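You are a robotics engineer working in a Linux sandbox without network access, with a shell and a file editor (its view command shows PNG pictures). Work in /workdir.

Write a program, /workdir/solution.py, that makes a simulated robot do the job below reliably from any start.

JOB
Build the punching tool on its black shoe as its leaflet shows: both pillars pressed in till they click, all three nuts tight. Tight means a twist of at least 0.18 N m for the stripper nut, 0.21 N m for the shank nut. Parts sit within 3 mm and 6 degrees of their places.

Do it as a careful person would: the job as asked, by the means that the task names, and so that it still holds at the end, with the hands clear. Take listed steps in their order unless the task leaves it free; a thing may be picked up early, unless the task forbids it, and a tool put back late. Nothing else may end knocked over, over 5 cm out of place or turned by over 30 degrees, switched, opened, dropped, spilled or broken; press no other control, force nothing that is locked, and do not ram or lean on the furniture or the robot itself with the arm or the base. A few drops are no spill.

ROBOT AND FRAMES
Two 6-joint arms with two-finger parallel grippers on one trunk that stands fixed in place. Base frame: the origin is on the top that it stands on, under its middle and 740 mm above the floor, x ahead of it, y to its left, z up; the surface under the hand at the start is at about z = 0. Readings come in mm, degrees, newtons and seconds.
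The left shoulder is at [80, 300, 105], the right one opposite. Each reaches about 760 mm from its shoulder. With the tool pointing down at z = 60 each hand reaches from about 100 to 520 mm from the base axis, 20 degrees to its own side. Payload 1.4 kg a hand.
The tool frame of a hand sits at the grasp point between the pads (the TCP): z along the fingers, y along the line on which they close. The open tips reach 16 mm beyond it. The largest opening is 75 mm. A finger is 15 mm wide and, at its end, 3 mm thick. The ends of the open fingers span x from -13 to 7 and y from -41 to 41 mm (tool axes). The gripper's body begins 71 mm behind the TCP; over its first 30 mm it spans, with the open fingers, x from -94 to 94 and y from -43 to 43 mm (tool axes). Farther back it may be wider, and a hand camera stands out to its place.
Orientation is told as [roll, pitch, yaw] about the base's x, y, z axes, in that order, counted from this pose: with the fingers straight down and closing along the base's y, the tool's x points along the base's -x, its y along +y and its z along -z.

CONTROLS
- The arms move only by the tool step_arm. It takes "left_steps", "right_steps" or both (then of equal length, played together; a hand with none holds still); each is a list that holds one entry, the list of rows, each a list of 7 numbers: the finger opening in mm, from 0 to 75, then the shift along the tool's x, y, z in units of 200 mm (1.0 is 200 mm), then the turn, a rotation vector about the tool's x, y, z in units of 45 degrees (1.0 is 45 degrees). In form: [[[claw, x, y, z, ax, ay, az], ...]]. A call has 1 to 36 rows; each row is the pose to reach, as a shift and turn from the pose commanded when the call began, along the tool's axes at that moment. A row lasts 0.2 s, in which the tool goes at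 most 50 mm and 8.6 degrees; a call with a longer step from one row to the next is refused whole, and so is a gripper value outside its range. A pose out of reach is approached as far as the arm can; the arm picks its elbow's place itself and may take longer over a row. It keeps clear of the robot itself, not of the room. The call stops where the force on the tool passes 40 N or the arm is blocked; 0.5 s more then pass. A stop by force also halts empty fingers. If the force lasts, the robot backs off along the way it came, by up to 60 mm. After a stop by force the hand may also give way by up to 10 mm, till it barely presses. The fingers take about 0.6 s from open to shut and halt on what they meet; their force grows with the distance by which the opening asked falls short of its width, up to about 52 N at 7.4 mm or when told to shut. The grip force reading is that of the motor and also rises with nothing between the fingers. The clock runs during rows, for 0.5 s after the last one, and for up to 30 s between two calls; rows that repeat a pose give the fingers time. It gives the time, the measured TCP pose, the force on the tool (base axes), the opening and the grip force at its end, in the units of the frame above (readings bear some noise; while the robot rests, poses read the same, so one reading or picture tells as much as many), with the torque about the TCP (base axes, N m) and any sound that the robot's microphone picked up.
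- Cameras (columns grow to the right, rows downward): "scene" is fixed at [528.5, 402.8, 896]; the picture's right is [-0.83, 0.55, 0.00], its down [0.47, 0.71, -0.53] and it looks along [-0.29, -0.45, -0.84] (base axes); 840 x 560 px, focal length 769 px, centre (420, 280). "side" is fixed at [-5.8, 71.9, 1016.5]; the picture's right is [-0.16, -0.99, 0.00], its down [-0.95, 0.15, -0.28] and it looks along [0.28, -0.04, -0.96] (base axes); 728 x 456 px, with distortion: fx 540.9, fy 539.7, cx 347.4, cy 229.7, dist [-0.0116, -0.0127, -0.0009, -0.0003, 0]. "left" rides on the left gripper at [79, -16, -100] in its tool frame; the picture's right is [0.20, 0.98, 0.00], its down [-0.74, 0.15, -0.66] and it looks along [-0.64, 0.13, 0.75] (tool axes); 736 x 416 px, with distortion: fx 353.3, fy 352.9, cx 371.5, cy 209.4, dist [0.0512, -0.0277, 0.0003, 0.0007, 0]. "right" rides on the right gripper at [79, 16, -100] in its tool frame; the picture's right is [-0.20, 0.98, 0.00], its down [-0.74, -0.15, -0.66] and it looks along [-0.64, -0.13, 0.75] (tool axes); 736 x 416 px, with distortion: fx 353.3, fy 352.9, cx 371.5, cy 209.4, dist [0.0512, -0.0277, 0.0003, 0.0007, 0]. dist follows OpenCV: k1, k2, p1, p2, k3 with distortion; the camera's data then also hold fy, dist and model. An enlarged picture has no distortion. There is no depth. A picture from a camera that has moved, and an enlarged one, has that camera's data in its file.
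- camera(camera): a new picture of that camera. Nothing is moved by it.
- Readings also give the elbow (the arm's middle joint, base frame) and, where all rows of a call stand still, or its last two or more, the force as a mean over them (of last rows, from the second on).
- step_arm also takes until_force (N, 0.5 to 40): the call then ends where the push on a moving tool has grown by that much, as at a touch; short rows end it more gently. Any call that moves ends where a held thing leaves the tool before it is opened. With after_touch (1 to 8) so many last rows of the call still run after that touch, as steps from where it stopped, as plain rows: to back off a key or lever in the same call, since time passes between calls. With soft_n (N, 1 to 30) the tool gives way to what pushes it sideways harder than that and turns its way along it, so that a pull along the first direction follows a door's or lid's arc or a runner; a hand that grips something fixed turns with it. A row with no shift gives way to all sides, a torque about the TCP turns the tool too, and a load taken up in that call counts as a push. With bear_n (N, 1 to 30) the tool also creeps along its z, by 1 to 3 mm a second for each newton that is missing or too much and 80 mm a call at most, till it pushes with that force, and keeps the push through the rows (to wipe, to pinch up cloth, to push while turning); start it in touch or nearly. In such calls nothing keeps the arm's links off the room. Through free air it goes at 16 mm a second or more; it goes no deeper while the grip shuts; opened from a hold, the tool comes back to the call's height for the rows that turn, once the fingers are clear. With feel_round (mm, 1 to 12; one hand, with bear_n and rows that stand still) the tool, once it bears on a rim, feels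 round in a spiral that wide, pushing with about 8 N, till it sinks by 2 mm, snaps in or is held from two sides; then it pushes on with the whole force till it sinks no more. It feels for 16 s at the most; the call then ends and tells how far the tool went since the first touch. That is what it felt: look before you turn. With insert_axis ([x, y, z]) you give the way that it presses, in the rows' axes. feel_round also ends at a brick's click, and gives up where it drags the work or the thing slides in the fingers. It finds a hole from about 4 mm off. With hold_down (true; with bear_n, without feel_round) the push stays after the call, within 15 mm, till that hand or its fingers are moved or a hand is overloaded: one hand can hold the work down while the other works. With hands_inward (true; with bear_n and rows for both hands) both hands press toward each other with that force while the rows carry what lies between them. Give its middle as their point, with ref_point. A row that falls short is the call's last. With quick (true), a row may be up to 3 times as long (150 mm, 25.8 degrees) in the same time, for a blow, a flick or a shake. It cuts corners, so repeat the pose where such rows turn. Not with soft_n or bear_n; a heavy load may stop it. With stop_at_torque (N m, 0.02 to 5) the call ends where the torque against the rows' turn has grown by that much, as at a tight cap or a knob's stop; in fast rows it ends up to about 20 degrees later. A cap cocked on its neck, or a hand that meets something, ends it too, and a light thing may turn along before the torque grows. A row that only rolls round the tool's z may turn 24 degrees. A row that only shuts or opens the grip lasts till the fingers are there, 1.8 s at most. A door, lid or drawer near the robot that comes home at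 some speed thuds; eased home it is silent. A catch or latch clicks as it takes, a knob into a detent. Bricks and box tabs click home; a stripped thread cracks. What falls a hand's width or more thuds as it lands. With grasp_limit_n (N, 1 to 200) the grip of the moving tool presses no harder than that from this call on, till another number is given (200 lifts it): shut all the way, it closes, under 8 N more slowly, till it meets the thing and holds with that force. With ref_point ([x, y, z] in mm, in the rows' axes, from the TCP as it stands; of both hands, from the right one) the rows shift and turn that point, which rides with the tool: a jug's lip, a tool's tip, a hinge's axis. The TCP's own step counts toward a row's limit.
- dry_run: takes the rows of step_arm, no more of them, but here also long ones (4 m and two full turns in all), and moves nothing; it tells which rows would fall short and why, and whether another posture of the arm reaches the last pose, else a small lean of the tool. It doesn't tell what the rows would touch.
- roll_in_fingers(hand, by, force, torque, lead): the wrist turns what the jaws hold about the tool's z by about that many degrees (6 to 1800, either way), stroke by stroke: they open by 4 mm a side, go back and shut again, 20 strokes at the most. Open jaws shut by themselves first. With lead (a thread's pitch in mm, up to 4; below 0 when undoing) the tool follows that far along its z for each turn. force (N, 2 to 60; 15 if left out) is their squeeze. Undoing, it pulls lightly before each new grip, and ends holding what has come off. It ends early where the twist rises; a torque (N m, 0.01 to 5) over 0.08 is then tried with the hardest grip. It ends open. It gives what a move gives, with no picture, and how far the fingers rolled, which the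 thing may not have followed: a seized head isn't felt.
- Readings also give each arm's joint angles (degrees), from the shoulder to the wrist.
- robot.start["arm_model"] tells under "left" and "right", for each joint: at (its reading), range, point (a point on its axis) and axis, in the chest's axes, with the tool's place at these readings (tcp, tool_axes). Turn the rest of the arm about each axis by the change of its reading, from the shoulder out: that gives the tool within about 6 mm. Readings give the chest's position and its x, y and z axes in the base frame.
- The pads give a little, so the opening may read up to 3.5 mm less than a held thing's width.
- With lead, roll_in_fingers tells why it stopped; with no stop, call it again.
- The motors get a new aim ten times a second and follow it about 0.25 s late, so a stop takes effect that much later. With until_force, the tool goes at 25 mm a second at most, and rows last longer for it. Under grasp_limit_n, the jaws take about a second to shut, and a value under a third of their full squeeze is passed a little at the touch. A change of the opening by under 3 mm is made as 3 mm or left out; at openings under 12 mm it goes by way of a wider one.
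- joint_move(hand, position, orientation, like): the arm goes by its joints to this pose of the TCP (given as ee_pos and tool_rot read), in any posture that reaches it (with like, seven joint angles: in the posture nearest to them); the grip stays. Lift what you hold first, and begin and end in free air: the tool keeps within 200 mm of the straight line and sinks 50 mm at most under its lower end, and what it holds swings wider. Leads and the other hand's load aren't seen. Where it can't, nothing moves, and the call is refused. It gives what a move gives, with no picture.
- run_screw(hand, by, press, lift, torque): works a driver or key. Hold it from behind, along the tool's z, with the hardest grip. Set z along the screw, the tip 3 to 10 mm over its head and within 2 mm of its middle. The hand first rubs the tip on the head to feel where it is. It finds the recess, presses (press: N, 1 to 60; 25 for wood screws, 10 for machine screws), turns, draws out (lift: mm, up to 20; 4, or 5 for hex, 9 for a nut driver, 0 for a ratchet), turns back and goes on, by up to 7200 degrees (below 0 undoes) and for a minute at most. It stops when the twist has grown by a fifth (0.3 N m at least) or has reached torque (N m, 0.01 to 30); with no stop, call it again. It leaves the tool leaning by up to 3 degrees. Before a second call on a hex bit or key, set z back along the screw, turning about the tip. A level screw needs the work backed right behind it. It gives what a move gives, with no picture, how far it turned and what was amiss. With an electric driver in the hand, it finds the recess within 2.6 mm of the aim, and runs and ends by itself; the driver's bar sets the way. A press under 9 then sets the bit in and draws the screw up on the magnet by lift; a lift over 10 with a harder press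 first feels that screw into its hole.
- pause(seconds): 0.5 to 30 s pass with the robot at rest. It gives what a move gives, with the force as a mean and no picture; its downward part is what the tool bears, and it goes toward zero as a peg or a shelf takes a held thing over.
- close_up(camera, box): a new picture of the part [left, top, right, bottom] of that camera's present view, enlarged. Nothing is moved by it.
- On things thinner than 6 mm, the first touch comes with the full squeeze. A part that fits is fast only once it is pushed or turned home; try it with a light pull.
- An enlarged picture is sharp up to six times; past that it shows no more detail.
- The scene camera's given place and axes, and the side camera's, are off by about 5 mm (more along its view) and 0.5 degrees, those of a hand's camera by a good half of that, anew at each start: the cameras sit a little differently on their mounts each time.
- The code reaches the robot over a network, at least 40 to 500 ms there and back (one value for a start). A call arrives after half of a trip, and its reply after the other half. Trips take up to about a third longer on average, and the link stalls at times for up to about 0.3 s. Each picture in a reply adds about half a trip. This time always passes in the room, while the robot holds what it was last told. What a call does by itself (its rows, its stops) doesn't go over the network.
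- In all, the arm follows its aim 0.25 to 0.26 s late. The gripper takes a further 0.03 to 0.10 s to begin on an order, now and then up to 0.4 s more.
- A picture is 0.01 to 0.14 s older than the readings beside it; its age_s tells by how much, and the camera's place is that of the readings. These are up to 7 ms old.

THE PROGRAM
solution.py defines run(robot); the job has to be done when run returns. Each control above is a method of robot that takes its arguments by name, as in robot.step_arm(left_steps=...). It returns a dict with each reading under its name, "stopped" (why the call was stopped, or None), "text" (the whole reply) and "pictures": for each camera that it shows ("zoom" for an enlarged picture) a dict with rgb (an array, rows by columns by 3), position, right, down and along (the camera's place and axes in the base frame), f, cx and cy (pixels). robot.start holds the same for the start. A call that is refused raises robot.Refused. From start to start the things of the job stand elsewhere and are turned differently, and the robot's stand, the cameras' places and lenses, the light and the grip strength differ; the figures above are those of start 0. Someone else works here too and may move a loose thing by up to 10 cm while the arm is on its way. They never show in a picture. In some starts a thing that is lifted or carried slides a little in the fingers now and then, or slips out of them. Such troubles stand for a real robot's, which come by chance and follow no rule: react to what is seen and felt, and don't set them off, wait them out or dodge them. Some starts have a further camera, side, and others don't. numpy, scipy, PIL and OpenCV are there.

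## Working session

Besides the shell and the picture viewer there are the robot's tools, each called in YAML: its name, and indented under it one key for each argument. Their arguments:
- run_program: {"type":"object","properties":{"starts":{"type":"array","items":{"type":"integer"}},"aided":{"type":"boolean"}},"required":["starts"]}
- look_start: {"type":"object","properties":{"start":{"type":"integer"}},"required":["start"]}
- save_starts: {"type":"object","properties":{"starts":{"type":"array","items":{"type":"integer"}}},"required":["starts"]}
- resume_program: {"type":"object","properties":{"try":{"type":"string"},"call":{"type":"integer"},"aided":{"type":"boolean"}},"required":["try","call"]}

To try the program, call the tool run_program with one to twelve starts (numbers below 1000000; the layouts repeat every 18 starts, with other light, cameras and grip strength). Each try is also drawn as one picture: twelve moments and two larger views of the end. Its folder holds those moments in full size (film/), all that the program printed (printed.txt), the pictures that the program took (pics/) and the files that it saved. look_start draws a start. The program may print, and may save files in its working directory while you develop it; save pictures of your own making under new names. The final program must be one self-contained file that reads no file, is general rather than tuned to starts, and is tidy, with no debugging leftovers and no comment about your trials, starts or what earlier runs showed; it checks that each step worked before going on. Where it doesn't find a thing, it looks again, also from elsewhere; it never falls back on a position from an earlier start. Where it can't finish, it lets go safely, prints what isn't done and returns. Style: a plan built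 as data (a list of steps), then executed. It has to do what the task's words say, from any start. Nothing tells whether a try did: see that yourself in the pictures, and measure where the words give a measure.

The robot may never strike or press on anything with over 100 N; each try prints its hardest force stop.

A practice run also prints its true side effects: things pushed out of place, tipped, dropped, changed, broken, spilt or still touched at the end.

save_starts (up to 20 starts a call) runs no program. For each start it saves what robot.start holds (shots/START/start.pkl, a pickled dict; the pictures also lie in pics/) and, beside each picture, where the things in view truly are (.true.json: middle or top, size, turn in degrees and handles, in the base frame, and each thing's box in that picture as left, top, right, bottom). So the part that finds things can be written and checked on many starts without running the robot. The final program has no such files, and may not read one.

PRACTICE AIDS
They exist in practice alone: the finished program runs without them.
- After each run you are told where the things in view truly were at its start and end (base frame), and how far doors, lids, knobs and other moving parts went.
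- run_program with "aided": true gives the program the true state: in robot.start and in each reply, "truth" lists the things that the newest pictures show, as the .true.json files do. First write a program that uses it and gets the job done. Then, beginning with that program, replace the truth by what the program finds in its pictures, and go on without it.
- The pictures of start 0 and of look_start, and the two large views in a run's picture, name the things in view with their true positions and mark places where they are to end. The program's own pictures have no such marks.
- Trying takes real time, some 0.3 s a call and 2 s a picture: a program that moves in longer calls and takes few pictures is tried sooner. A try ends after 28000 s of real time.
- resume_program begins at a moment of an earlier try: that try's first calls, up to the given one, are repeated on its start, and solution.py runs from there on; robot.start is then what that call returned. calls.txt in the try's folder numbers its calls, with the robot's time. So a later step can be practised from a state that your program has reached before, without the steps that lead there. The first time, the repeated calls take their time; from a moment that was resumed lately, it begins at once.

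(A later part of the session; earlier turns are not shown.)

```bash
cd /workdir; cat src/g_cell.py
```

```text
# ---------------------------------------------------------------- the work place: moving and looking

SEEN, SURE = .42, .54  # the share of its edges that a picture has to bear out for a known thing, and for a new one
ZONE = (-50, 560, -530, 330)  # where parts may lie: from x, to x, from y, to y
POSE_NOISE = np.diag([.3, .3, .3, 8e-6, 8e-6, 8e-6])  # the covariance of a hand's pose that no calibration explains
PARKED = {'left': np.array([20, -45, 115, 70, 0, 0]) * DEG, 'right': np.array([-20, -45, 115, 70, 0, 0]) * DEG}


def about(point, step):
    """A step of six numbers along the base's axes, turning about a point."""
    return shift(*point) @ nudge(step) @ shift(*-point)


def backed_off(tool, rise):
    """Where the hand waits before it goes in to a grasp: above it, and back along its fingers."""
    return shift(z=.4 * rise) @ tool @ shift(z=-.6 * rise)


def on_table(stance, x, y, yaw):
    return shift(x, y) @ turn('z', yaw) @ stance


def levelled(thing):
    """The pose nearest to the thing's own in which it rests on the table."""
    if thing.propped:
        return thing.pose
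    stance = min(thing.kind.stances, key=lambda stance: abs(stance[2, 2] - thing.pose[2, 2]))
    heading = thing.pose[:3, 0 if abs(stance[2, 2]) > .9 else 2]
    pose = on_table(stance, 0, 0, np.arctan2(heading[1], heading[0]))
    return shift(*(thing.middle - Thing(thing.kind, pose).middle)[:2]) @ pose


def ways_to_rest(thing, sway):
    """Poses on the table that a thing may truly be in: turned by up to sway or end for end; if squat, any way round."""
    kind, pose = thing.kind, levelled(Thing(thing.kind, thing.pose))
    middle = Thing(kind, pose).middle
    if kind.round and kind.size[2] < 50:
        return [on_table(stance, *middle[:2], yaw * DEG)
                for stance in kind.stances for yaw in range(0, 360, 10 if stance is kind.lying else 360)]
    steps = int(sway * kind.size.max() / 5) * (thing.on_its_side or not kind.round)
    yaws = np.linspace(-sway, sway, 2 * steps + 1) * (steps > 0)
    return [about(middle, [0, 0, 0, 0, 0, yaw + flip]) @ pose
            for yaw in yaws for flip in (0, np.pi)[:1 + (kind.round and thing.on_its_side)]]


@functools.cache
def skin(kind):
    """Points all over a part's surface, in its own frame."""
    marks = np.linspace(kind.middle - kind.size / 2, kind.middle + kind.size / 2, 11)
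    points = np.stack(np.meshgrid(*marks.T), -1).reshape(-1, 3)[::2]
    return points[abs(kind.shape.distance(points)) < 1]


class Relief:
    """The heights of the low things on the table, on which a part may come to rest."""

    def __init__(self, things):
        self.chart = np.zeros((ZONE[3] // 2 - ZONE[2] // 2, ZONE[1] // 2 - ZONE[0] // 2), np.float32)
        for thing in things:
            low, high = thing.corners.min(0), thing.corners.max(0)
            if high[2] < 135:
                points = np.mgrid[low[0]:high[0]:2, low[1]:high[1]:2, high[2]:low[2]:-1].reshape(3, -1).T
                points = points[gaps(points, 0., [thing]) < .5]
                np.maximum.at(self.chart, self.cells(points), points[:, 2])

    def cells(self, points):
        return cells_of(points[..., :2] - ZONE[::2], 2, self.chart)

    def rough_lift(self, kind, places):
        """About how far a part is lifted that has its middle at these places and rests on something; else 0."""
        near = cv2.dilate(self.chart, np.ones((int(kind.size.max() / 2),) * 2)).clip(0, SHOE_TOP / 2)
        return np.maximum(self.chart, near)[self.cells(places)]

    def drape(self, kind, pose, slides):
        """Moves a part from a pose on the table by each of the slides, and lays it on whatever is there.

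        Yields each pose in which it then leans, with its slides, which now also go upward.
        """
        middle, lies = Thing(kind, pose).middle, abs(pose[2, 2]) < .9
        points = carry(pose, skin(kind))
        points = points[points[:, 2] < middle[2]]
        needs = self.chart[self.cells(points + slides[:, None])] - points[:, 2].astype(np.float32)
        slides, needs = slides[needs.max(1) > 3], needs[needs.max(1) > 3]
        along = unit(pose[:3, 2 * lies] * [1, 1, 0])
        ranges = [[way * step * k for k in range(-int(.65 / step), int(.65 / step) + 1)]
                  for way in (along, np.cross(UP, along))[:2 - lies] for step in [8 / np.ptp(points @ way)]]
        slopes = np.array([sum(pair) for pair in itertools.product(*ranges)])
        lifts = (needs[:, None] - (slopes @ (points - middle).T).astype(np.float32)).max(2)
        best = np.argmin(lifts + norm(slopes, axis=1), 1)
        for k in np.unique(best):
            yield (shift(*middle) @ swing(UP, UP - slopes[k]) @ shift(*-middle) @ pose,
                   slides[best == k] + lifts[best == k, k, None] * UP)


def open_table(view, things, height=2.):
    """A chart, in cells of 5 pixels, of where the view is free of the robot and these things down to this height."""
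    rows, columns = np.mgrid[2:view.size[1]:5, 2:view.size[0]:5]
    rays = np.c_[(np.c_[columns.ravel(), rows.ravel()] - view.centre) / view.f, np.ones(rows.size)]
    points = rays * ((height - view.pose[2, 3]) / np.minimum(rays @ view.pose[2, :3], -.2))[:, None]
    screens = [(thing.kind.shape, inv(view.pose) @ thing.pose, 2.) for thing in things]
    return np.pad(view.shows(points, screens, 0).reshape(rows.shape), 1)


def patch_miss(view, thing, free):
    """By what share a thing's outline and the patch of its colour under it differ, where the view is free."""
    def filled(cells):
        chart = np.zeros(free.shape, np.uint8)
        return (cv2.fillConvexPoly(chart, cv2.convexHull(cells.astype(np.int32)), 1) if len(cells) else chart) > 0

    ahead = view.outline(thing.kind.shape, inv(view.pose) @ thing.pose, whole=True)[1]
    inside = filled(np.c_[cells_of(view.project(ahead), 5, free)[::-1]])
    coloured = free & (np.pad(view.has_colour(thing.kind.colour, 1)[3:-1:5, 3:-1:5], 1) > 0)
    patches = cv2.connectedComponents(cv2.dilate(coloured.astype(np.uint8), None))[1]
    patch = filled(np.argwhere(coloured & np.isin(patches, patches[inside & coloured]))[:, ::-1])
    return (free & (inside ^ patch)).sum() / (inside | patch).sum()


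def looks_black(view, pixels):
    """Whether the view is far darker than the table within this outline."""
    green = view.blurred(1.15)[..., 1]
    inner = green[cells_of(.7 * pixels + .3 * pixels.mean(0), 1, green)]
    return np.median(inner) - np.median(green[:len(green) // 2:5, ::5]) < BLACK[0] / 2


class Cell:
    """The robot and what is known of the things round it."""

    def __init__(self, robot):
        self.robot, self.rng = robot, np.random.default_rng(0)
        self.arms = [Arm(robot, name) for name in SHOULDERS]
        self.cameras = [FixedCamera(robot, name) for name in ('side', 'scene') if name in robot.start['pictures']]
        self.anchor = None  # the shoe's place, as a mean over many views
        self.things = [Thing(POLE, np.eye(4))] + [Thing(FOOT, shift(*at[:2])) for at in SHOULDERS.values()]
        self.shoe_in_doubt = False
        self.last_seen = None  # where the part that has gone missing was
        self.fences = {SIDE_FENCE: shift(y=-490), BACKDROP: shift(x=400), UNSEEN: np.eye(4)}  # the arms keep out

    def all_of(self, kind):
        return [thing for thing in self.things if thing.kind is kind]

    def fitted(self, kind=None):
        return [thing for thing in self.things if thing.seat is not None and kind in (None, thing.kind)]

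    def loose(self):
        return [thing for thing in self.things if thing.kind.grips and thing.seat is None]

    def all_but(self, thing):
        fences = [Thing(kind, pose) for kind, pose in self.fences.items()]
        return [other for other in self.things if other is not thing] + fences

    def lose(self, thing):
        """Forgets a part that is not where it was thought to be, so that it is looked for."""
        self.things.remove(thing)
        self.last_seen = thing.middle

    @property
    def shoe(self):
        return self.all_of(SHOE)[0]

    def other(self, arm):
        return self.arms[arm is self.arms[0]]

    def move_thing(self, thing, pose):
        """Sets a thing's pose; what is fitted on the shoe goes along with it."""
        thing.pose = pose
        for part in self.fitted() if thing.kind is SHOE else ():
            part.pose = pose @ part.seat

    # ------------------------------------------------------------ moving

    def room(self, arm, opening):
        """Gives a function that tells for joint angles how far the arm is from everything, its ends too."""
        things = self.all_but(arm.held)
        load = arm.held and (arm.held.kind, arm.hold)
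        other = self.other(arm)
        far, far_radii = body_balls(other, other.joints, 75)
        far, far_radii = far[far_radii > 12], far_radii[far_radii > 12]

        def room(q):
            centres, radii = body_balls(arm, q, opening, load=load)
            gap = np.minimum(gaps(centres, radii, things), centres[..., 2] - radii).min(-1)
            big = radii > 8
            apart = norm(centres[..., big, None, :] - far, axis=-1) - radii[big, None] - far_radii
            return np.min([gap, apart.min((-1, -2)) - 15, 3 * arm.spare(q) / DEG], 0)
        return room

    def travel(self, arm, goal, opening=None):
        """Takes the arm through free air to these joint angles."""
        opening = arm.opening if opening is None else opening
        room = self.room(arm, arm.width if arm.held else max(opening, arm.width))
        for _ in range(8):
            if not arm.spare(goal) > 0:
                break
            with contextlib.suppress(Barred):
                return arm.follow(find_way(arm, goal, room, self.rng), 30. if arm.held else 42., opening)
        raise Barred(f'the {arm.name} arm cannot get to where it is needed')

    def retreat(self, arm):
        """Draws the hand straight out from between things."""
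        for _ in range(5):
            if self.room(arm, arm.width)(arm.joints[None])[0] < 10 and arm.tool[2, 3] < 200:
                arm.draw_off(shift(z=20) @ arm.tool if arm.held else backed_off(arm.tool, 25), 10)

    def park(self, arm):
        if abs(arm.joints - PARKED[arm.name]).max() > 5 * DEG:
            arm.barred = arm.barred[norm(arm.barred - PARKED[arm.name], axis=1) > 8 * DEG]
            self.travel(arm, PARKED[arm.name])

    # ------------------------------------------------------------ looking

    def snap(self, camera, points=None, margin=0.):
        """A close-up of the points, or the whole view, from an arm's camera or from a fixed one."""
        box = [0, 0, *camera.lens.size.tolist()]
        if points is not None:
            box = camera.lens.box_round(carry(inv(camera.eye), points), margin)
        view = View(self.robot.close_up(camera=camera.name, box=box)['pictures']['zoom'])
        camera.locate(view)
        view.screens = [screen for arm in self.arms for screen in arm.screens(view.pose)]
        return view

    def screens(self, view, thing):
        """The other things that may hide a part of this one."""
        eye, back = view.pose[:3, 3], inv(view.pose)
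        way = unit(thing.middle - eye)
        return [(other.kind.shape, back @ other.pose, .5) for other in self.things if other is not thing
                and norm(np.cross(other.middle - eye, way)) < (norm(other.kind.size) + norm(thing.kind.size)) / 2]

    def match(self, views, thing, spread, search, pose=None):
        """Fits a thing (the shoe with all that is on it) to the views: its pose, covariance and support."""
        pose = thing.pose if pose is None else pose
        pivot, sightings = Thing(thing.kind, pose).middle, []
        group = [(thing, pose)] + [(part, pose @ part.seat) for part in self.fitted() if thing.kind is SHOE]
        for view, (part, at) in itertools.product(views, group):
            sightings.append(Sighting(view, part.kind.shape, self.screens(view, part),
                                      lambda x, at=at, back=inv(view.pose): back @ about(pivot, x) @ at))
        reaches = NARROW if max(search, spread[2]) < 7 else WIDE if search else (16., 12., 9., *WIDE)
        x, covariance = fit(sightings, np.zeros(6), spread, search, reaches)
        support = sum(s.support * s.count for s in sightings) / max(sum(s.count for s in sightings), 30)
        if thing.kind.grips or thing.kind is RACK:  # the edge of something else must not pass for the whole
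            support = min(support, sightings[0].weaker_side + (.25 if thing.kind.grips else .1))
        return about(pivot, x) @ pose, covariance, support

    def likely_rests(self, view, thing, doubt):
        """A few rough poses for each way in which a thing may rest within doubt mm, each with whether it is propped."""
        kind, back, screens = thing.kind, inv(view.pose), self.screens(view, thing)
        steps = np.arange(-doubt, doubt + .1, 1.5)
        level = np.stack(np.meshgrid(steps, steps, 0.), -1).reshape(-1, 3)
        scale = max(2, round(1.3 * view.f / norm(thing.middle - view.pose[:3, 3])))
        relief = Relief(other for other in self.things if kind.grips and other is not thing
                        and gaps(thing.middle[None], doubt + kind.size.max() / 2, [other])[0] < 0)
        ways, starts = [], collections.defaultdict(list)
        for flat in ways_to_rest(thing, doubt / 50):
            ways.append((flat, level))
            if kind.size[2] < 50 or thing.on_its_side:
                ways += relief.drape(kind, flat, level)
            for lean in (-.22, .22) if kind is PILLAR and thing.on_its_side else ():  # on a part not yet found
                ways.append((about(Thing(kind, flat).middle, np.r_[0, 0, 0, lean * np.cross(UP, flat[:3, 2])]) @ flat,
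                             level + abs(lean) * kind.middle))
        for pose, slides in ways:
            centre = slides[np.argsort(slides[:, 2], kind='stable')[len(slides) // 2]]
            _, points, normals = view.outline(kind.shape, back @ shift(*centre) @ pose, screens)
            pixels = view.project(points[::2] + ((slides - centre) @ back[:3, :3].T)[:, None])
            scores = view.edge_score(pixels, normals[::2], scale).sum(1) / (len(points) + 40)
            starts[centre[2] > 0, round(pose[2, 2])] += [(scores[k], shift(*slides[k]) @ pose, centre[2] > 0)
                                                         for k in np.argsort(-scores)[:3]]
        return [start[1:] for way in starts.values() for start in sorted(way, key=lambda start: -start[0])[:5]]

    def refine(self, view, thing, pose, propped, search=0.):
        """Fits a resting thing from a rough pose: its support, its pose and whether it is propped."""
        spread = [3, 3, 2.5, .07, .07, .05] if propped else [3, 3, .8, .012, .012, .05]
        pose, _, support = self.match([view], thing, spread, search, pose)
        fitted, screens = Thing(thing.kind, pose), self.screens(view, thing)
        shown, whole = (view.outline(thing.kind.shape, inv(view.pose) @ pose, screens, whole)[1] for whole in (0, 1))
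        support *= min(1, len(shown) / len(whole) / .4)
        flat = Thing(thing.kind, levelled(fitted))
        raised = fitted.middle[2] - flat.middle[2]
        if thing.kind.colour is YELLOW and support > SEEN - .08:  # a spring's coils have edges for almost any outline
            free = open_table(view, set(self.things) - {thing}, fitted.middle[2] if propped else 2.)
            support += .08 - patch_miss(view, fitted, free)
        if thing.kind.colour is STEEL and support > SEEN:  # and so has the black nut's knurl
            support -= .2 * looks_black(view, view.project(shown))
        return (support + .08 * (pose[2, 2] < -.9), pose,
                propped and (raised > 4 or angle_between(pose[:3, 2], flat.pose[:3, 2]) > .12))

    def settle(self, view, thing, doubt):
        """The best fit of a thing that is known within doubt mm; its known pose and the bare table are favoured."""
        fits = [(self.refine(view, thing, *rest), -.08 * rest[1]) for rest in self.likely_rests(view, thing, doubt)]
        fits += [(self.refine(view, thing, levelled(thing), thing.propped, search), thing.trust - .08 * thing.propped)
                 for search in (0, 6)]
        return max(fits, key=lambda pair: pair[0][0] + pair[1])[0]

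    def look_at(self, arm, thing, doubt, enough=SEEN):
        """Measures anew where a thing rests, which is known within doubt mm. Tells whether it is there."""
        support, pose, propped = self.settle(self.snap(arm, thing.corners, doubt + 4), thing, doubt)
        others = [other for other in self.things if other is not thing and other.seat is None
                  and other.kind not in (SHOE, RACK if thing.kind is PUNCH else PUNCH)]
        fitted = Thing(thing.kind, pose)
        if norm(fitted.middle - thing.middle) > 8 or angle_between(pose[:3, 2], thing.pose[:3, 2]) > .15:
            enough = SURE
        there = support > enough + .06 * (propped and not thing.trust) and not fitted.overlaps(others)
        if there:
            thing.propped, thing.trust = propped, np.clip((support - SEEN) / 3, .01, .1)
            self.move_thing(thing, pose)
        return there

    def look_round(self, arm, thing, points):
        """Measures a part's neighbours that are near these points, from where the hand has just seen the part."""
        for other in self.loose() + self.all_of(RACK):
            if other is not thing and gaps(points, 0., [other]).min() < 14:
                self.look_at(arm, other, 6, SURE)

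    def find_shoe(self, view):
        """Measures the shoe as this hand sees it now; the arm's errors make that differ a little from its anchor."""
        self.move_thing(self.shoe, self.anchor)
        spread = [5, 5, 4, .02, .02, .02]
        rough = max((self.match([view], self.shoe, spread, search) for search in (6, 15)), key=lambda fit: fit[2])
        pose, covariance, support = self.match([view], self.shoe, np.divide(spread, 2), 0, rough[0])
        if support < SEEN:
            self.shoe_in_doubt = True
            raise Trouble('the shoe is not where it was')
        self.move_thing(self.shoe, pose)
        if np.trace(covariance[:3, :3]) < .2:
            self.anchor = self.anchor @ nudge(step_of(inv(self.anchor) @ pose) * [.3, .3, 0, 0, 0, .3])

    def follow_shoe(self, view):
        """Corrects the shoe's place after a short move of the hand, from the little that it may see of it now."""
        pose, _, support = self.match([view], self.shoe, [.7, .7, .1, .001, .001, .002], 3)
        if support > SEEN:
            self.move_thing(self.shoe, pose)

    def check_seat(self, arm, thing, lead_in, doubts):
        """Tells whether it is now sure that a part is on its seat, or stuck above it and so loose again.

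        One view may mistake the height, so doubts collects how high it seemed to be stuck, and seen from where.
        """
        view = self.snap(arm, np.vstack([self.shoe.corners, thing.corners]), 6)
        self.find_shoe(view)
        fits = [self.match([view], thing, [.7, .7, 2, .015, .015, .015], 0, shift(z=rise) @ thing.pose)
                for rise in range(0, lead_in + 6, 4)]
        rises = [pose[2, 3] - thing.pose[2, 3] for pose, _, _ in fits]
        best = np.argmax([support - .15 * (rise > 3.5) for (_, _, support), rise in zip(fits, rises)])
        pose, _, support = fits[best]
        if support < SEEN or rises[best] < 3.5:
            return support > SEEN
        sight = thing.middle - view.pose[:3, 3]
        if any(abs(rise - rises[best]) < 5 and angle_between(sight, other) > 20 * DEG for rise, other in doubts):
            thing.pose, thing.seat, thing.propped = pose, None, True
        doubts.append((rises[best], sight))
        return thing.seat is None

    def lookouts(self, arm, suits):
        """Joint angles, well clear of everything, at which the pose of the hand's camera suits."""
        q = self.rng.uniform(JOINT_LOW + 7 * DEG, JOINT_HIGH - 7 * DEG, (60000, 6)) * [.4, 1, 1, 1, .7, 1]
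        q[:, 0] += -25 * DEG if arm.name == 'left' else 25 * DEG
        tools = forward(arm.base, q)
        keep = (tools[:, 2, 3] > 100) & (tools[:, 2, 2] < -.2) & (joint_room(q) > 6 * DEG)
        q = q[keep][suits(tools[keep] @ arm.mount)][:500]
        return q[self.room(arm, arm.width)(q) > 22] if len(q) else q

    def viewpoints(self, arm, point, near, far):
        """Joint angles at which the hand's camera has a point in plain view, from near to far mm away."""
        def suits(cameras):
            sight = point - cameras[:, :3, 3]
            ahead = np.einsum('nij,ni->nj', cameras[:, :3, :3], unit(sight))
            return ((near < norm(sight, axis=1)) & (norm(sight, axis=1) < far) & (unit(sight)[:, 2] < -.6)
                    & (ahead[:, 2] > .85) & (abs(ahead[:, 1] + .27) < .12))
        return self.lookouts(arm, suits)

    # ------------------------------------------------------------ calibrating

    def calibrate_mount(self, arm):
        """Finds where the hand's camera truly sits, from the outlines of the fingers."""
        view = self.snap(arm)
        view.screens = []
        fingers = copy.copy(hand_shape(arm.width))
        fingers.hulls = []
        sighting = Sighting(view, fingers, (), lambda x: inv(arm.given_mount @ nudge(x)))
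        x, _ = fit([sighting], np.zeros(6), [3, 3, 3, .005, .005, .005], search=9)
        arm.mount = arm.given_mount @ nudge(x)

    def calibrate(self, arm, records, count=7):
        """Looks at the shoe from several sides and works out the errors of the arm's readings."""
        choices = self.viewpoints(arm, self.shoe.middle, 190, 310)
        choices = choices[np.argsort(forward(arm.base, choices)[:, 2, 2])[:max(2 * count, len(choices) * 2 // 3)]]
        taken = [choices[np.argmin(norm(choices - arm.joints, axis=1))]]
        while len(taken) < count:
            taken.append(choices[np.argmax(norm((choices[:, None] - taken) * [2, 1, 1, 1.5, 1.5, .7], axis=2).min(1))])
        known = len(records)
        while taken:
            try:
                self.travel(arm, taken.pop(int(np.argmin(abs(np.array(taken) - arm.joints).max(1)))))
            except NoWay:
                continue
            doubt = 40. if len(records) - known < 2 else 18.
            view = self.snap(arm, self.shoe.corners, doubt)
            pose, covariance, support = self.match([view], self.shoe, [doubt] * 3 + [.06] * 3, doubt)
            if support > .5:
                frame = inv(view.pose) @ shift(*Thing(SHOE, pose).middle)
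                records.append((arm, arm.motors + arm.slack, inv(view.pose) @ pose, frame, covariance))
                self.solve_errors(records)
        if len(records) - known < count - 2:
            raise Trouble(f'the {arm.name} hand does not see the shoe')

    def solve_errors(self, records):
        """The errors of both arms and the shoe's place that explain the recorded sightings best."""
        def misses(x):
            shoe = on_table(SHOE.standing, *x[30:])
            out = [(x[:30] - np.tile(ERROR_USUAL, 2)) / np.tile(ERROR_SPREAD, 2), (x[30:] - start[30:]) / [15, 15, .1]]
            for arm, motors, seen, frame, covariance in records:
                errors = x[:15] if arm is self.arms[0] else x[15:30]
                camera = forward(arm.base_for(errors), motors + arm.error(motors, errors)) @ arm.mount
                miss = step_of(inv(frame) @ inv(camera) @ shoe @ inv(seen) @ frame)
                out.append(np.linalg.solve(np.linalg.cholesky(covariance + POSE_NOISE), miss))
            return np.concatenate(out)

        pose = self.shoe.pose
        start = np.r_[self.arms[0].errors, self.arms[1].errors, pose[:2, 3], np.arctan2(pose[1, 0], pose[0, 0])]
        x = least_squares(misses, start, loss='soft_l1', f_scale=2., x_scale='jac', max_nfev=12).x
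        self.arms[0].errors, self.arms[1].errors = x[:15], x[15:30]
        self.anchor = on_table(SHOE.standing, *x[30:])
        self.move_thing(self.shoe, self.anchor)
        for foot, arm in zip(self.all_of(FOOT), self.arms):
            foot.pose = shift(*arm.base[:2, 3])
```

```bash
cd /workdir; cat src/gs_survey.py src/h_grasp.py src/i_route.py
```

```text
# ---------------------------------------------------------------- finding the things

STOCK = {PLATE: 1, RACK: 1, PUNCH: 1, BAR: 1, NUT: 2, SPRING: 2, SHANK: 1, PILLAR: 2, DIE: 1}  # plainest first


def zone_grid(pitch):
    x, y = np.mgrid[ZONE[0]:ZONE[1]:pitch, ZONE[2]:ZONE[3]:pitch].reshape(2, -1)
    return np.c_[x, y, 0 * x]


def plain_view(cell, lens, spots):
    """Which spots a camera sees from near enough, from well above and past the known things."""
    back, sight = inv(lens.pose), lens.pose[:3, 3] - spots
    screens = [(thing.kind.shape, back @ thing.pose, 10. if thing.kind.size[2] > 99 else 4.) for thing in cell.things]
    near = (norm(sight, axis=1) < 500) & (unit(sight)[:, 2] > .6)
    near[near] = lens.shows(carry(back, spots[near]), screens, border=45)
    return near


def hidden_spots(cell, pitch, views=()):
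    """Places on the table and the shoe at which a part could lie without showing plainly in these views."""
    spots = zone_grid(pitch) + 10 * UP
    spots[gaps(spots, 0., cell.all_of(SHOE)) < 0, 2] += SHOE_TOP + 3
    spots = spots[gaps(spots, 0., cell.things) > 8]
    for view in views:
        spots = spots[~plain_view(cell, view, spots)]
    return spots


def scan(cell, spots):
    """Views from a tour on which the hands' cameras get to see these spots."""
    views = []
    for arm in cell.arms:
        own = spots[(spots[:, 1] > -30) == (arm.name == 'left')]

        def suits(cameras):
            eyes, sights = cameras[:, :3, 3], cameras[:, :3, :3] @ unit(np.array([0, -.25, 1]))
            aims = eyes - sights * eyes[:, 2:] / sights[:, 2:].clip(None, -.1)
            return (eyes[:, 2] > 220) & (eyes[:, 2] < 420) & (sights[:, 2] < -.75) & (KDTree(own).query(aims)[0] < 60)

        if len(own) > 2:
            cell.park(cell.other(arm))
            stops = cell.lookouts(arm, suits)
            seen = np.array([plain_view(cell, arm.lens_at(q), own) for q in stops]).reshape(len(stops), len(own))
            while seen.sum(1).max(initial=0) > 2:
                best = np.argmax(seen.sum(1) / (3 + abs(stops - arm.joints).max(1)))
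                with contextlib.suppress(NoWay):
                    cell.travel(arm, stops[best])
                    views.append(cell.snap(arm))
                    seen &= ~seen[best]
                seen[best] = False
    return views


def laid_out(kind, stance, places, grain, relief):
    """Poses of a thing at all headings on these places, or on the relief there, each with the slides that it takes."""
    sweep = (-.3, .3) if kind is LEAFLET else (0, 2 * np.pi if stance is kind.lying else 1e-3 if kind.round else np.pi)
    tiles = places // (60 * grain)
    for tile, yaw in itertools.product(np.unique(tiles, axis=0), np.arange(*sweep, 4 * grain / kind.size.max())):
        group = places[(tiles == tile).all(1)]
        way = on_table(stance, *group.mean(0)[:2], yaw), group - group.mean(0)
        yield from relief.drape(kind, *way) if relief else [way]


def guesses(view, kind, stance, known, relief):
    """(score, pose) for places, beside the known things or else on their relief, where the view may show this kind."""
    back, grain = inv(view.pose), max(2., norm(kind.size) / 60)
    places = zone_grid(1.25 * grain)
    lifts = relief.rough_lift(kind, places) if relief else places[:, 2]
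    ahead = carry(back, places + Thing(kind, stance).middle + lifts[:, None] * UP)
    keep = view.shows(ahead, border=0, whole=True) & (ahead[:, 2] < grain * view.f) & ((lifts > 0) == bool(relief))
    if not keep.any():
        return
    zoom = view.f / np.median(ahead[keep, 2])
    scale, coloured = max(1, round(grain * zoom)), view.has_colour(kind.colour, zoom)
    share = cv2.blur(coloured, (1 + int(kind.size.min() * zoom),) * 2)
    keep &= share[cells_of(view.project(ahead), 1, share)] > .25
    if not keep.any():
        return
    floors = np.arange(2, 100 if relief else 3, 23)
    charts = np.array([open_table(view, known, floor) for floor in floors])

    def free(pixels, lifts):
        return charts[np.searchsorted(floors[:-1], lifts), *cells_of(pixels, 5, charts[0])]

    for pose, slides in laid_out(kind, stance, places[keep & free(view.project(ahead), lifts)], grain, relief):
        _, points, normals = view.outline(kind.shape, back @ pose, whole=True)
        if len(points) < 8:
            continue
        thin = 1 + len(points) // 70
        pixels = view.project(points[::thin] + (slides @ back[:3, :3].T)[:, None])
        shown = free(pixels, slides[:, 2:])
        inner = coloured[cells_of(.6 * pixels + .4 * pixels.mean(1, keepdims=True), 1, coloured)]
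        edges, weight = view.edge_score(pixels, normals[::thin], scale) * shown, .25 + .75 * shown
        tint = (inner * shown).sum(1) / weight.sum(1)
        if kind.grips:
            one, other = (edges[:, side].sum(1).clip(0) / weight[:, side].sum(1) for side in sides(pixels[0]))
            score = np.sqrt(one * other * tint)
        else:
            score = tint * edges.sum(1) / weight.sum(1)
        yield score.max(), shift(*slides[score.argmax()]) @ pose


def best_guess(views, kind, known, upset=False, refused=()):
    """The thing of this kind that the views most likely show, apart from the known and the refused ones.

    An upset one may rest in any stance, and on other things.
    """
    ways = itertools.product(kind.stances, (None, Relief(known))) if upset and kind.grips else [(kind.usual, None)]
    found = [(*guess, bool(relief)) for stance, relief in ways for view in views
             for guess in guesses(view, kind, stance, known, relief)]
    for score, pose, propped in sorted(found, key=lambda guess: -guess[0]):
        thing = Thing(kind, pose)
        if score > (.28 if kind is SHOE else .15) and not thing.overlaps(known) and not any(
                other.kind is kind and norm(other.middle - thing.middle) < 12 for other in refused):
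            thing.propped = propped
            return thing


def inspect(cell, thing, look=None, tries=2):
    """Takes a close look at a thing, if need be again from another side. Gives the arm that saw it, or None."""
    for arm in sorted(cell.arms, key=lambda arm: norm(thing.middle - arm.base[:3, 3])):
        cell.park(cell.other(arm))
        stops = cell.viewpoints(arm, thing.middle, 150, 330)
        eyes = (forward(arm.base, stops) @ arm.mount)[:, :3, 3]
        points = carry(thing.pose, (thing.kind.shape.corners + thing.kind.middle) / 2)
        cost = abs(stops - arm.joints).max(1, initial=0) + norm(eyes - thing.middle, axis=1) / 80
        for other in cell.things:
            if other is not thing and norm(other.middle - thing.middle) < 200:
                own = carry(inv(other.pose), points)
                cost += [4 * other.kind.shape.hides(eye, own).mean() for eye in carry(inv(other.pose), eyes)]
        while tries and np.isfinite(cost).any():
            best = np.argmin(cost)
            with contextlib.suppress(NoWay):
                cell.travel(arm, stops[best])
                if look(arm) if look else cell.look_at(arm, thing, 16, SURE):
                    return arm
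                tries -= 1
            cost[norm(eyes - eyes[best], axis=1) < 90] = np.inf
        if not tries:
            return None


def missing(cell):
    return [kind for kind, count in STOCK.items() for _ in range(count - len(cell.all_of(kind)))]


def verify(cell, thing, refused):
    """Keeps a guessed thing only if a close look bears it out."""
    if not inspect(cell, thing):
        cell.things.remove(thing)
        refused.append(thing)


def pick_out(cell, views, upset, refused):
    """Guesses where the missing things are, also upset ones. The punch is looked for in its rack first."""
    fences = [Thing(kind, pose) for kind, pose in cell.fences.items() if kind in (WALL, NEXT_JOB)]
    for _ in range(4):
        new = []
        for kind in missing(cell):
            if kind is not PUNCH or any(other.kind is PUNCH for other in refused):
                thing = best_guess(views, kind, cell.things + fences, upset, refused)
                if thing:
                    new.append(thing)
                    cell.things.append(thing)
        for thing in sorted(new, key=lambda thing: thing.middle[1]):
            verify(cell, thing, refused)
        if PUNCH in missing(cell) and cell.all_of(RACK) and not any(other.kind is PUNCH for other in refused):
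            cell.things.append(Thing(PUNCH, cell.all_of(RACK)[0].pose @ PUNCH.standing))
            verify(cell, cell.things[-1], refused)


def find_parts(cell):
    """Looks for whatever is missing: near where it was last seen, all over the table, and behind other things."""
    first = cell.last_seen is None
    for upset in (not first, True):
        earlier, refused = [], []
        for pitch, reach in [(22, 150)] * (not first) + [(28, None), (14, None)]:
            if missing(cell):
                cell.fences[UNSEEN] = np.eye(4)
                spots = hidden_spots(cell, pitch, earlier)
                views = scan(cell, spots[norm(spots[:, :2] - cell.last_seen[:2], axis=1) < reach] if reach else spots)
                if first and not earlier:
                    place_fixtures(cell, views)
                pick_out(cell, views, upset, refused)
                earlier += views
    cell.fences.pop(UNSEEN, None)
    if missing(cell):
        raise Trouble(f'the {missing(cell)[0].name} is not found')
    edge = min(thing.middle[1] for thing in cell.things) - 150
    cell.fences[SIDE_FENCE] = shift(y=min(cell.fences[SIDE_FENCE][1, 3], edge))


def check_parts(cell):
    """Makes sure that all loose parts are where they are thought to be."""
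    for thing in sorted(cell.loose(), key=lambda thing: thing.middle[1]):
        arm = inspect(cell, thing)
        if arm:
            cell.look_round(arm, thing, thing.corners)
        else:
            cell.lose(thing)
    if cell.last_seen is not None:
        find_parts(cell)


def place_next_leaflet(cell, views):
    """Where the views show the leaflet of the next work place, the gap beside it is opened to the arms."""
    (x, y), fits = cell.all_of(LEAFLET)[0].pose[:2, 3], []
    for view, along in itertools.product(views, range(470, 780, 30)):
        trial = Thing(LEAFLET, shift(x + 10, y + along))
        pose, covariance, support = cell.match([view], trial, [30, 30, 1, 1e-3, 1e-3, .02], 30)
        if support > SURE and covariance[1, 1] < 4:
            fits.append(((support - .4) * len(view.outline(LEAFLET.shape, inv(view.pose) @ pose)[0]), pose))
    if fits:
        cell.things.append(Thing(LEAFLET, levelled(Thing(LEAFLET, max(fits, key=lambda fit: fit[0])[1]))))
        cell.fences[NEXT_JOB] = cell.things[-1].pose
        del cell.fences[BACKDROP]


def place_fixtures(cell, views):
    """Measures the camera pole and the leaflets as the hands see them."""
    for thing in cell.all_of(LEAFLET)[:1] + cell.all_of(POLE):
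        thing.pose = cell.match(views, thing, [12, 12, 7, 1e-3, 1e-3, .02], 0)[0]
        thing.pose = levelled(thing)
    arm, (x, y) = cell.arms[0], cell.all_of(LEAFLET)[0].pose[:2, 3]
    cell.fences[WALL] = shift(x + LEAFLET.size[0])
    if BACKDROP in cell.fences:
        place_next_leaflet(cell, views)
    for stop in cell.viewpoints(arm, np.array([x + 30, y + 420, 50]), 280, 440)[:5]:
        if BACKDROP in cell.fences:
            with contextlib.suppress(NoWay):
                cell.park(cell.other(arm))
                cell.travel(arm, stop)
                place_next_leaflet(cell, [cell.snap(arm)])


def find_landmark(cell, kind, known):
    """Looks for a large thing with the fixed cameras, and else with the hands'."""
    for look in (lambda: [cell.snap(camera) for camera in cell.cameras], lambda: scan(cell, hidden_spots(cell, 28))):
        thing = best_guess(look(), kind, known)
        if thing:
            return thing
    raise Trouble(f'the {kind.name} is not found')


def find_shoe_again(cell):
    """Looks for a shoe that is no longer where it was."""
    shoe = cell.shoe
    look = functools.partial(cell.look_at, thing=shoe, doubt=16, enough=(SEEN + SURE) / 2)
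    if not inspect(cell, shoe, look, tries=3):
        found = find_landmark(cell, SHOE, [thing for thing in cell.all_but(shoe) if thing.seat is None
                                           and thing.kind not in cell.fences]).pose
        cell.move_thing(shoe, found if found[:3, 0] @ shoe.pose[:3, 0] > 0 else found @ turn('z', np.pi))
        if not inspect(cell, shoe, look, tries=3):
            raise Trouble('the shoe is not found')
    cell.anchor, cell.shoe_in_doubt = levelled(shoe), False


def get_bearings(cell):
    """Finds the leaflet and the shoe, and learns on the shoe by how much the arms' readings are off."""
    cell.things = [thing for thing in cell.things if thing.kind in (POLE, FOOT)]
    for arm in cell.arms:
        cell.calibrate_mount(arm)
        cell.park(arm)
    for kind in (LEAFLET, SHOE):
        cell.things.append(find_landmark(cell, kind, cell.things))
    x = cell.all_of(LEAFLET)[0].pose[0, 3] - 15
    cell.fences.update({BACKDROP: shift(x), WALL: shift(x + LEAFLET.size[0])})
    records = []
    for arm in cell.arms:
        cell.calibrate(arm, records)
        cell.park(arm)


# ---------------------------------------------------------------- choosing grasps

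APPROACH, HOVER = 50., 15.
# How the open fingers may come round a part: their opening beyond its width, their offset from its middle,
# and by how much a finger's back may brush a neighbour of a lying part.
ENTRIES = [(20, 0, 0), (13, 0, 0), (8, 0, 0), (8, -3, 0), (8, 3, 0), (8, -3, 3.5), (8, 3, 3.5)]


class Grasp:
    """A way to hold a kind of part: at one of its grips or aside from it, leaning about the line of closing."""

    def __init__(self, kind, height, width, depth, tilt, aside=0.):
        self.kind, self.width, self.tilt, self.aside = kind, width, tilt, aside
        along, across = (aside, 0) if kind.round else (0, aside)
        tips = 1.5 + depth * abs(np.cos(tilt)) + 6 * abs(np.sin(tilt))  # they must not stick out beyond the part
        height = max(height + along, tips) if np.cos(tilt) > -.01 else min(height + along, kind.size[2] - tips)
        self.hand = shift(x=across, z=height) @ turn('y', tilt) @ TOOL_DOWN @ shift(z=depth - 16)
        self.blind = kind is PUNCH and abs(tilt - 35 * DEG) < 19 * DEG  # its head hides its shaft from the camera


@functools.cache
def grasps_for(kind):
    """All grasps in which the hand touches the part with its pads alone."""
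    tilts = np.arange(-135, 136, 5 if kind is SHANK else 7.5) * DEG
    holds = [(grip, 0) for grip in kind.grips] + [(kind.grips[0], aside) for aside in kind.asides]
    grasps = [Grasp(kind, *grip, tilt, aside) for (grip, aside), tilt in itertools.product(holds, tilts)]

    def fits(grasp):
        balls = hand_balls('left', grasp.width + 2)
        return (kind.shape.distance(carry(grasp.hand, balls[:, :3])) > balls[:, 3]).all()
    return list(filter(fits, grasps))


def crowding(arm, q, things, openings, offset, brush):
    """What the nearness of other things costs, for pairs of joint angles and the hand offset along its closing."""
    centres, radii = body_balls(arm, q, *openings)
    centres += offset * forward(arm.base, q)[..., None, :3, 1]
    gap, floor = gaps(centres, radii, things), centres[..., 2] - radii
    fingers = gap[..., radii < 6].min((0, 2))
    body = np.minimum(gap, floor)[..., radii > 6].min((0, 2))
    cost = 4 * np.exp(-fingers.clip(0) / 2.5) - fingers.clip(-9, 0) + 4 * np.exp(-body.clip(0) / 7)
    return np.where((fingers > .3 - brush) & (body > 2) & (floor.min((0, 2)) > .2), cost, np.inf)


class Options:
    """How well an arm can hold a part at a pose, for each grasp and each spin round the part's axis.

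    rise is how far the hand has to move off from there: straight up if it carries the part.
    """

    def __init__(self, arm, grasps, pose, things, rise, carried):
        kind, upright = grasps[0].kind, abs(pose[2, 2]) > .9
        spins = np.arange(0, 360, 15 if kind.round and upright else 180) * DEG
        if not upright:
            spins = (spins + np.array([[0], [-15], [15]]) * DEG).ravel()
        tools = pose @ turn('z', spins) @ np.array([grasp.hand for grasp in grasps])[:, None]
        ends = [shift(z=z) @ tools for z in (kind.drop / 2, rise)] if carried else [tools, backed_off(tools, rise)]
        q = joints_for(arm.base, np.array(ends))
        spare = arm.spare(q).min(0)
        within_reach = (spare > 2 * DEG) & (tools[..., 2, 2] < -.1)
        widths = np.array([[grasp.width] for grasp in grasps])
        entries = np.array([(9, 0, 0)] if carried else ENTRIES[:-2] if upright else ENTRIES)
        costs = np.full((len(entries), *spare.shape), np.inf)
        for (cost, (play, offset, brush)), width in itertools.product(zip(costs, entries), np.unique(widths)):
            least = 8 / play + abs(offset) + 3 * brush
            live = within_reach & (widths == width) & (costs.min(0) > least)
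            if live.any():
                cost[live] = least + crowding(arm, q[:, live], things, (width, width + play), offset, brush)
        play, offset, _ = np.moveaxis(entries[costs.argmin(0)], -1, 0)
        self.tools, self.opening = tools @ shift(y=offset), widths + play
        self.detour = np.nan_to_num(abs(q[1] - arm.joints).max(-1))
        self.cost = (costs.min(0) + 3 * np.exp(-spare.clip(0) / (6 * DEG)) + 2 * (1 + tools[..., 2, 2])
                     + 12 * tools[..., 2, 1] ** 2 + 6 * (1 + (tools @ arm.mount)[..., 2, 2]) ** 2)
        self.best = self.cost.min(1)


# ---------------------------------------------------------------- planning a part's way

RELAY_COST, EASY = 3., 8.


class Station:
    """A pose on a part's way, with what it costs each arm to hold the part there in each grasp."""

    def __init__(self, cell, thing, pose, rise=APPROACH, carried=False, seat=None):
        self.pose, self.seat = pose, seat
        grasps, others = grasps_for(thing.kind), cell.all_but(thing)
        self.costs = np.array([Options(arm, grasps, pose, others, rise, carried).best for arm in cell.arms])
        self.costs += [abs(grasp.aside) / 30 for grasp in grasps]
        if carried:
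            self.costs += [np.inf if grasp.aside else 2 * grasp.blind for grasp in grasps]


class Leg:
    """The best way to carry a part from one station to another in one grasp."""

    def __init__(self, cell, thing, start, end):
        total = start.costs + end.costs
        arm, grasp = np.unravel_index(np.argmin(total), total.shape)
        self.thing, self.end, self.cost = thing, end, total[arm, grasp]
        self.arm, self.grasp = cell.arms[arm], grasps_for(thing.kind)[grasp]


def free_rests(cell, thing, tilt=0.):
    """Poses on the table for a part held at this tilt: in three zones, for each heading, where it has most room."""
    kind, balls, rests = thing.kind, load_balls(thing.kind), []
    lies = kind.lying is not None and (kind.size[2] > 50 or thing.pose[2, 2] < .9 or abs(tilt) > 35 * DEG)
    short = 7.5 * DEG * (thing.pose[2, 2] < -.9)  # from its head, the hand cannot turn a part quite onto its side
    stances = [(yaw, about(kind.lying[2, 3] * UP, [0, 0, 0, 0, short, 0]) @ kind.lying)
               for yaw in range(0, 360, 45) if lies]
    stances += [(yaw, kind.standing) for yaw in ([0] if kind.round else range(0, 180, 45)) if kind.size[2] < 50]
    border = max((rack.corners[:, 1].max() + 50 for rack in cell.all_of(RACK)), default=100)  # of the work place
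    for (yaw, stance), zone in itertools.product(stances, (-300, -110, 80)):
        x, y = np.mgrid[150:441:20, zone - 90:zone + 91:20].reshape(2, -1)
        poses = on_table(stance, x, y, yaw * DEG)
        centres = carry(poses, balls[:, :3])
        gap = np.minimum(gaps(centres, balls[:, 3], cell.all_but(thing), 60.), border - centres[..., 1]).min(1)
        best = np.argmax(gap - .08 * np.hypot(x - 300, y - zone))
        if gap[best] > 20:
            rests.append(poses[best])
    return rests


def first_leg(cell, things, seats, lead_in):
    """How to begin the cheapest way of one of the parts to one of the seats, with up to two rests."""
    starts = [Station(cell, thing, levelled(thing)) for thing in things]
    ends = [Station(cell, things[0], cell.shoe.pose @ seat, lead_in + HOVER, True, seat) for seat in seats]
    ways = [[Leg(cell, thing, start, end)] for thing, start in zip(things, starts) for end in ends]

    def cost(way):
        return sum(leg.cost + RELAY_COST for leg in way) - RELAY_COST

    for thing, start in zip(things, starts):
        if min(map(cost, ways)) > EASY and np.isfinite(start.costs).any():
            rests = [Station(cell, thing, pose) for pose in free_rests(cell, thing)]
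            firsts = [Leg(cell, thing, start, rest) for rest in rests]
            lasts = [min((Leg(cell, thing, rest, end) for end in ends), key=lambda leg: leg.cost) for rest in rests]
            for (first, one), (other, last) in itertools.product(zip(firsts, rests), zip(rests, lasts)):
                ways.append([first, last] if one is other else [first, Leg(cell, thing, one, other), last])
    best = min(ways, key=cost)
    if not np.isfinite(cost(best)):
        raise NoWay(f'there is no way to bring the {things[0].kind.name} to its seat')
    return best[0]


def next_leg(cell, things, seats, lead_in):
    """The next carry towards a seat; a neighbour that leans on one of the parts or hems them in goes first."""
    def gap(other):
        balls = load_balls(other.kind)
        return gaps(carry(other.pose, balls[:, :3]), balls[:, 3], things, 60.).min()

    neighbours = sorted((other for other in cell.loose() if other not in things and gap(other) < 60), key=gap)
    if not any(other.propped and gap(other) < 3 for other in neighbours):
        with contextlib.suppress(NoWay):
            return first_leg(cell, things, seats, lead_in)
    for other in neighbours:
        start = Station(cell, other, levelled(other))
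        legs = [Leg(cell, other, start, Station(cell, other, pose)) for pose in free_rests(cell, other)]
        if any(np.isfinite(leg.cost) for leg in legs):
            return min(legs, key=lambda leg: leg.cost)
    return first_leg(cell, things, seats, lead_in)
```

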